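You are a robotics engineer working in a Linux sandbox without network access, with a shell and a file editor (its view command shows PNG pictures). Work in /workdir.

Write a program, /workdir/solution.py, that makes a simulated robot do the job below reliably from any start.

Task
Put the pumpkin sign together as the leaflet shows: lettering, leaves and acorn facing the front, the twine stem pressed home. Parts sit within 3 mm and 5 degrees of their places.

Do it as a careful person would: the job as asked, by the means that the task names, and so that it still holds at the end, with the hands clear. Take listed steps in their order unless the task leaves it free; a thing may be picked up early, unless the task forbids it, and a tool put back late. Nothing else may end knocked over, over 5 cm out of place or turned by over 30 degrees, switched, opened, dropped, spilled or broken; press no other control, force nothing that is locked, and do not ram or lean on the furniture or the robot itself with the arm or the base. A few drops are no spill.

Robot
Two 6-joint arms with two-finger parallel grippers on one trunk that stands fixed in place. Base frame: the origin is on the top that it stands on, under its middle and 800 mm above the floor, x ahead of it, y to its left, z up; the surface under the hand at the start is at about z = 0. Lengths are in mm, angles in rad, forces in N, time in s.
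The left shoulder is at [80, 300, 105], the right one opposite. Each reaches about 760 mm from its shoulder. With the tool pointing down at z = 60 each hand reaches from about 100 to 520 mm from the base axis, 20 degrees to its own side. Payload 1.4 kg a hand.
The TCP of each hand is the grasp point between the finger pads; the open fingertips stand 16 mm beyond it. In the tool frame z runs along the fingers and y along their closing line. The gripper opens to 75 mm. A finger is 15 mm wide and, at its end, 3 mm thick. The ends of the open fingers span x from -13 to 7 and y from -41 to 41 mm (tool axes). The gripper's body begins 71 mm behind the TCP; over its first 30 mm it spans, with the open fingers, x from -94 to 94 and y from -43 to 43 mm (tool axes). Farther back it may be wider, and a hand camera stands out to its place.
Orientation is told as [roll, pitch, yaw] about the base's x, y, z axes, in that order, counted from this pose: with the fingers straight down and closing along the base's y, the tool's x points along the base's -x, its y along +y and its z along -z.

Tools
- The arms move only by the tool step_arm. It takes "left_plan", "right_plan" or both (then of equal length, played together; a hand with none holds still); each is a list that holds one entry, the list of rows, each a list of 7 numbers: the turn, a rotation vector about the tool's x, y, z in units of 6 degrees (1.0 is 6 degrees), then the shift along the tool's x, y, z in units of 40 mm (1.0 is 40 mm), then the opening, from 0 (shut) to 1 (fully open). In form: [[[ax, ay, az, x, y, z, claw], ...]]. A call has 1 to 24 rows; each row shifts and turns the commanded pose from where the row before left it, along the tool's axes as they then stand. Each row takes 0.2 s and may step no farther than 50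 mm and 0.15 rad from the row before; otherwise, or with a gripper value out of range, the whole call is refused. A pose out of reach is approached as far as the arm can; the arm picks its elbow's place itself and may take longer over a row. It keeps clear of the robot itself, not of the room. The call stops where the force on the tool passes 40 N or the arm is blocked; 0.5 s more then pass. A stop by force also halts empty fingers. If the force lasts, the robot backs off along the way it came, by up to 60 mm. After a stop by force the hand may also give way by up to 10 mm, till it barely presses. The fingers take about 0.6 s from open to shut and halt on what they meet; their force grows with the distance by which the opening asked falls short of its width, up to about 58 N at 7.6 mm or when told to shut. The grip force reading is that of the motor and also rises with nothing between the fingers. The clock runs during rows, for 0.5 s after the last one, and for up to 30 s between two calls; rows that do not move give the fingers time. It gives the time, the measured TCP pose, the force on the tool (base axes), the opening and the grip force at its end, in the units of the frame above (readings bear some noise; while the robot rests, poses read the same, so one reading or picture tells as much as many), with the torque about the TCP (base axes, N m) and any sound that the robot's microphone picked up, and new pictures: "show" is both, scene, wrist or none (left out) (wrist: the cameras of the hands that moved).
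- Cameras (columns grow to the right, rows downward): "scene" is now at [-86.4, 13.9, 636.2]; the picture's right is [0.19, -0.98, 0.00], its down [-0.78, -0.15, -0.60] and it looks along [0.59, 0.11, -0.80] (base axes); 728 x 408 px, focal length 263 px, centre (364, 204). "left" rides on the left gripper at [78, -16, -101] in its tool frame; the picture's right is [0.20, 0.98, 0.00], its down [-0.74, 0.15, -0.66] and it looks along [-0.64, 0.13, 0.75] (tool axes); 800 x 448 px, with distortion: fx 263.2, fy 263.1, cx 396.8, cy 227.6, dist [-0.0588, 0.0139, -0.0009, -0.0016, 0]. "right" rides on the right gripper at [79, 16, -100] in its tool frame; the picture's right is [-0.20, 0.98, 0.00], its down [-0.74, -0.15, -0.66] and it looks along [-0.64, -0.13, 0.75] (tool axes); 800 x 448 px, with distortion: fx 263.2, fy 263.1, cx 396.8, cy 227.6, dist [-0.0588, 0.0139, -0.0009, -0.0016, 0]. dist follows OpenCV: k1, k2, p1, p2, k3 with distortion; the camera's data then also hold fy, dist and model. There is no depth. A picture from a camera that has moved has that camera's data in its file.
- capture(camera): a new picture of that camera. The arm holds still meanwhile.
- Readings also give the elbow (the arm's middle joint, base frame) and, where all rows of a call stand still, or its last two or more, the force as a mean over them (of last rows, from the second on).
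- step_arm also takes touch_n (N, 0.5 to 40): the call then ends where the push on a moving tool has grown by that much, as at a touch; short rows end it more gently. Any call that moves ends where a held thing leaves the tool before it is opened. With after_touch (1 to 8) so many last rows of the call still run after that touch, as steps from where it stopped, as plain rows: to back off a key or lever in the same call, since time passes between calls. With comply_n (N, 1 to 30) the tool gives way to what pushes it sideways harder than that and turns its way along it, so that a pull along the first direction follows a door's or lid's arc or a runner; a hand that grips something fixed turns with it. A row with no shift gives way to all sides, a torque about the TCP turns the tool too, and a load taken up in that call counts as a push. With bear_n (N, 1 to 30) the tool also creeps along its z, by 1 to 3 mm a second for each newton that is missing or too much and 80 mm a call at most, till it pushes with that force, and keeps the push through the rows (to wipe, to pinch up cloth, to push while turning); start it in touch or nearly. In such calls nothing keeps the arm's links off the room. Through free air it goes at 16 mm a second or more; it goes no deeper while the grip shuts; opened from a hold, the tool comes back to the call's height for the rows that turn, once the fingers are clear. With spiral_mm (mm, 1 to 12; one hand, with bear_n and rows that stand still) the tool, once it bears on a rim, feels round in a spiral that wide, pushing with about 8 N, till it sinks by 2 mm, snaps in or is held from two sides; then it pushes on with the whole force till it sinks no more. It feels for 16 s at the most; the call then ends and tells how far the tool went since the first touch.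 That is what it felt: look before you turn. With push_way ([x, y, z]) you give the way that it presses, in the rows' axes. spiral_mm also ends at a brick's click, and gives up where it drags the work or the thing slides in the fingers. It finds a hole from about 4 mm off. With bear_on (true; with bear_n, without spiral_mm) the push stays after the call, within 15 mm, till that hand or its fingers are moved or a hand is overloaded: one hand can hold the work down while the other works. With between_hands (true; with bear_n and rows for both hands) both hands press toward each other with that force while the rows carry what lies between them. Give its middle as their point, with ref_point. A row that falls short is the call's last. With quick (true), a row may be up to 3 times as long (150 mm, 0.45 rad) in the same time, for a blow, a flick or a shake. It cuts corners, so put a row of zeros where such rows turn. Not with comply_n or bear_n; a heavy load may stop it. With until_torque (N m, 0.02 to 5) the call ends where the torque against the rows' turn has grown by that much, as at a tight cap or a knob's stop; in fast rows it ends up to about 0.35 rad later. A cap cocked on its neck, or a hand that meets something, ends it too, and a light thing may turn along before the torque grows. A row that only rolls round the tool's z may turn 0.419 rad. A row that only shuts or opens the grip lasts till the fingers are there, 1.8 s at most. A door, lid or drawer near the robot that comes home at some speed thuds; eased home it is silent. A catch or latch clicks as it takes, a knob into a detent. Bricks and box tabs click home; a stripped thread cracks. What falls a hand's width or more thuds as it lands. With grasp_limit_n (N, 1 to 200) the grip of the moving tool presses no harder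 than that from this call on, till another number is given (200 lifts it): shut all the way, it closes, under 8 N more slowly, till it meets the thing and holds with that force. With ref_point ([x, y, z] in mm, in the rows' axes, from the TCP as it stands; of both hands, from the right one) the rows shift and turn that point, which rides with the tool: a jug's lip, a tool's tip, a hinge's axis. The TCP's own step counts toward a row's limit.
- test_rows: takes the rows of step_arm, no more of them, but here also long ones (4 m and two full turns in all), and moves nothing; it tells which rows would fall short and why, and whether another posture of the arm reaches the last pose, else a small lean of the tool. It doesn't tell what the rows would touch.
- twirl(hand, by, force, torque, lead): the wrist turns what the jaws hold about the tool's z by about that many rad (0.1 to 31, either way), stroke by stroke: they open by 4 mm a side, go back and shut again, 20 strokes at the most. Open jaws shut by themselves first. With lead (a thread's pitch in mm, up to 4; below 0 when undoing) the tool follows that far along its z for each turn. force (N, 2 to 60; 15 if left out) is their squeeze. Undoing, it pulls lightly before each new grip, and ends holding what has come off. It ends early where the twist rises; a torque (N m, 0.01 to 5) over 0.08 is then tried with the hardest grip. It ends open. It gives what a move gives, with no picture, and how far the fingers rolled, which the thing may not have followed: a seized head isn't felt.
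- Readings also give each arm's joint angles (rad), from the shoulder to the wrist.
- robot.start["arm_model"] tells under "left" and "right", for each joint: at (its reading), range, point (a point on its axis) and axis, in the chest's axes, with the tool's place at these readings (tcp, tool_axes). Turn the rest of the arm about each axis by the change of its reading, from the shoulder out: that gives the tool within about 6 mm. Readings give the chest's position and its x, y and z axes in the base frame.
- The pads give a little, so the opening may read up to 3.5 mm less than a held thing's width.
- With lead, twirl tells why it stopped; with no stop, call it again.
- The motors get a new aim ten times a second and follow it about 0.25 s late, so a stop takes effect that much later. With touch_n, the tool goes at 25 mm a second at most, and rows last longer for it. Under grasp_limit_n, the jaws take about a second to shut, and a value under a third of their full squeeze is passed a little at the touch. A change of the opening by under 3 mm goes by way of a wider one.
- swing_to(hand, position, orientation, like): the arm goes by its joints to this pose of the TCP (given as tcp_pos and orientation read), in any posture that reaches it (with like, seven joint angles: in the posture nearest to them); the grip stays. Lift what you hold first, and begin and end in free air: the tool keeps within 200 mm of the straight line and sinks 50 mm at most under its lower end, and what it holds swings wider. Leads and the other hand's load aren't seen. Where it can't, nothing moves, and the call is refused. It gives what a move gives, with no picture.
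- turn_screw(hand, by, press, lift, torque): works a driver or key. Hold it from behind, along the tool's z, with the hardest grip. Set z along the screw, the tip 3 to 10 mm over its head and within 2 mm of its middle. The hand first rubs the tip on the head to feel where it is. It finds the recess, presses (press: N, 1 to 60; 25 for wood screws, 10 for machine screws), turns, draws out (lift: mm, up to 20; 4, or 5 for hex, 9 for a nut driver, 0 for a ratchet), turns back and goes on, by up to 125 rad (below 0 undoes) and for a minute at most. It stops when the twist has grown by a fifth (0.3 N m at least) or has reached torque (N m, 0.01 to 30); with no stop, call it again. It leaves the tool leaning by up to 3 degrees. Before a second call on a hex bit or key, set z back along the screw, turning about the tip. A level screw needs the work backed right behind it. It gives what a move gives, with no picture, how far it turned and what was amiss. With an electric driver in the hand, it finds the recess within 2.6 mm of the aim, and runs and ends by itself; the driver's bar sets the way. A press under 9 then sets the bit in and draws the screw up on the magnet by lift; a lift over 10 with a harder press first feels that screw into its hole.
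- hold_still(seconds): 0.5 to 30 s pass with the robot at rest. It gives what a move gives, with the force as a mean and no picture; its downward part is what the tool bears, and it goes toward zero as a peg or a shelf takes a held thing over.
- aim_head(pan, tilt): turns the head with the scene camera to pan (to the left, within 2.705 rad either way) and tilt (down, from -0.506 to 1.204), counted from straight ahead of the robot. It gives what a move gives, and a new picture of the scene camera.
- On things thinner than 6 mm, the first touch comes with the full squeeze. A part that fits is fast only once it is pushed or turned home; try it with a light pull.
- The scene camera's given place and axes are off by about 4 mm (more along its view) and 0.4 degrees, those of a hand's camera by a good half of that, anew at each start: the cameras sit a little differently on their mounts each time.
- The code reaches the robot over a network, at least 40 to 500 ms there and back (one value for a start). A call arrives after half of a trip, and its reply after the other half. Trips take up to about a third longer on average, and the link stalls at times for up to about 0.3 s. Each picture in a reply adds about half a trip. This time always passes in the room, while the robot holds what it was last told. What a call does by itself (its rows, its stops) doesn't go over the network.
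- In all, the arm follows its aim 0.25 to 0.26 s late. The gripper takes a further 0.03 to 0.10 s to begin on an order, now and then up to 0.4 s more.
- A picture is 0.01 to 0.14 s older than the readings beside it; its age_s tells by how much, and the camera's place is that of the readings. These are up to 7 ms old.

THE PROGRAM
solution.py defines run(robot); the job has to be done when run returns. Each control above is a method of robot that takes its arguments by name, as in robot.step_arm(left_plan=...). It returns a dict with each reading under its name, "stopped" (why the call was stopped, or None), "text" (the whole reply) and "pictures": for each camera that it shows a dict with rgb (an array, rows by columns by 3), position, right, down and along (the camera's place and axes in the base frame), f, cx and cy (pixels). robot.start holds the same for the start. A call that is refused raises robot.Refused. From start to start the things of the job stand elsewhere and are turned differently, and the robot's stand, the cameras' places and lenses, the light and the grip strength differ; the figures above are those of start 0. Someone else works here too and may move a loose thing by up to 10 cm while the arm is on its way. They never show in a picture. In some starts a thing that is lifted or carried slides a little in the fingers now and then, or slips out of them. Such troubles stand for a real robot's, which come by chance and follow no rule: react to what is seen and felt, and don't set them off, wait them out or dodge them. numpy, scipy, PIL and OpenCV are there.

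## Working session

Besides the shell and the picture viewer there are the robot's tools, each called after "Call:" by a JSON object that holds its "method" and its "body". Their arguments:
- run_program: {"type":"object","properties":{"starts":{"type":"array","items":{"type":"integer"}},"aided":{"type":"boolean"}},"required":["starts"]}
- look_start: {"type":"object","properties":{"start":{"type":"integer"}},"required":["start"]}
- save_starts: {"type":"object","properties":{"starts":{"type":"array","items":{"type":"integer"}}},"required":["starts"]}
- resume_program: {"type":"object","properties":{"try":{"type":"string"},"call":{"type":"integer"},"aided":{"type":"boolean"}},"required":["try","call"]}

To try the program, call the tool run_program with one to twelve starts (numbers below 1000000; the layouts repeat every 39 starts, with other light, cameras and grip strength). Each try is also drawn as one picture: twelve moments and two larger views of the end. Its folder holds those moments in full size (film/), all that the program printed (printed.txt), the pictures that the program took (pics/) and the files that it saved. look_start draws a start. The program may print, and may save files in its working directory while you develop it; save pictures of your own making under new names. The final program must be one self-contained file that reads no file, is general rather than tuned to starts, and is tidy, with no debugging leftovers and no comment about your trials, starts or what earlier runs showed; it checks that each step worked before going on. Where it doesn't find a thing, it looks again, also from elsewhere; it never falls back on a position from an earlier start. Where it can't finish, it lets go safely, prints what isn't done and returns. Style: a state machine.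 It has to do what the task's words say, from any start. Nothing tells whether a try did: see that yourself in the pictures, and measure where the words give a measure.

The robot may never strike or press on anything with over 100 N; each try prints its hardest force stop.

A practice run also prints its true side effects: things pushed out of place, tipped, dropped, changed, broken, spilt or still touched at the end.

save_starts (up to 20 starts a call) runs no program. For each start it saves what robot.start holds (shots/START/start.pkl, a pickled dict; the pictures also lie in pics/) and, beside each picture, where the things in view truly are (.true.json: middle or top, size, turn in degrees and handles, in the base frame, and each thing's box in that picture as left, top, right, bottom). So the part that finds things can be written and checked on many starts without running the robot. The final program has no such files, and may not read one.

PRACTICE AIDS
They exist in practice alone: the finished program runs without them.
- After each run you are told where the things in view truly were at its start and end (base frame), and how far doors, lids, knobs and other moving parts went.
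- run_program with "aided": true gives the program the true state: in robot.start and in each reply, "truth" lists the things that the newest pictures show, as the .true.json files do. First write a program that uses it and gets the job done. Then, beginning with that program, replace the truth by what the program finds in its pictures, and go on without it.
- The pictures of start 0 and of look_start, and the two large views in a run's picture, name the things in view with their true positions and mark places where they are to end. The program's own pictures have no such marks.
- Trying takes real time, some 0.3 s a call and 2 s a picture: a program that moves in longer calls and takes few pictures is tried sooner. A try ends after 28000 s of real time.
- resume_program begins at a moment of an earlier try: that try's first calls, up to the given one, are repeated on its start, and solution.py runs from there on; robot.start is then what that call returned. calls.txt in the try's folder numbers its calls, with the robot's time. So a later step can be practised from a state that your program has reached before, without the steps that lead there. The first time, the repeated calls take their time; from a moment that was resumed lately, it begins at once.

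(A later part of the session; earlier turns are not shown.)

View /workdir/v/a.jpg

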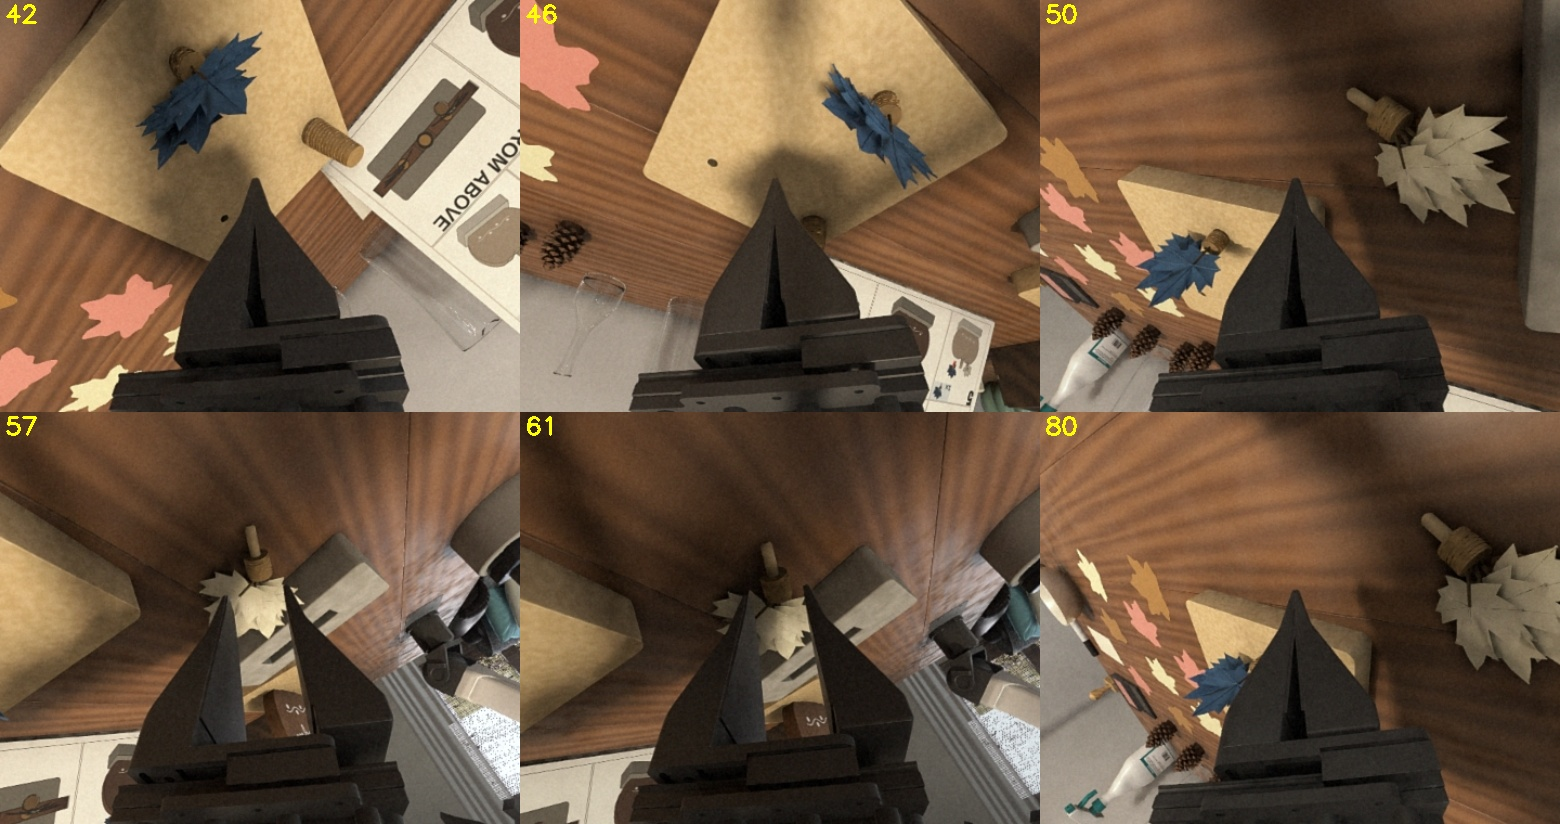

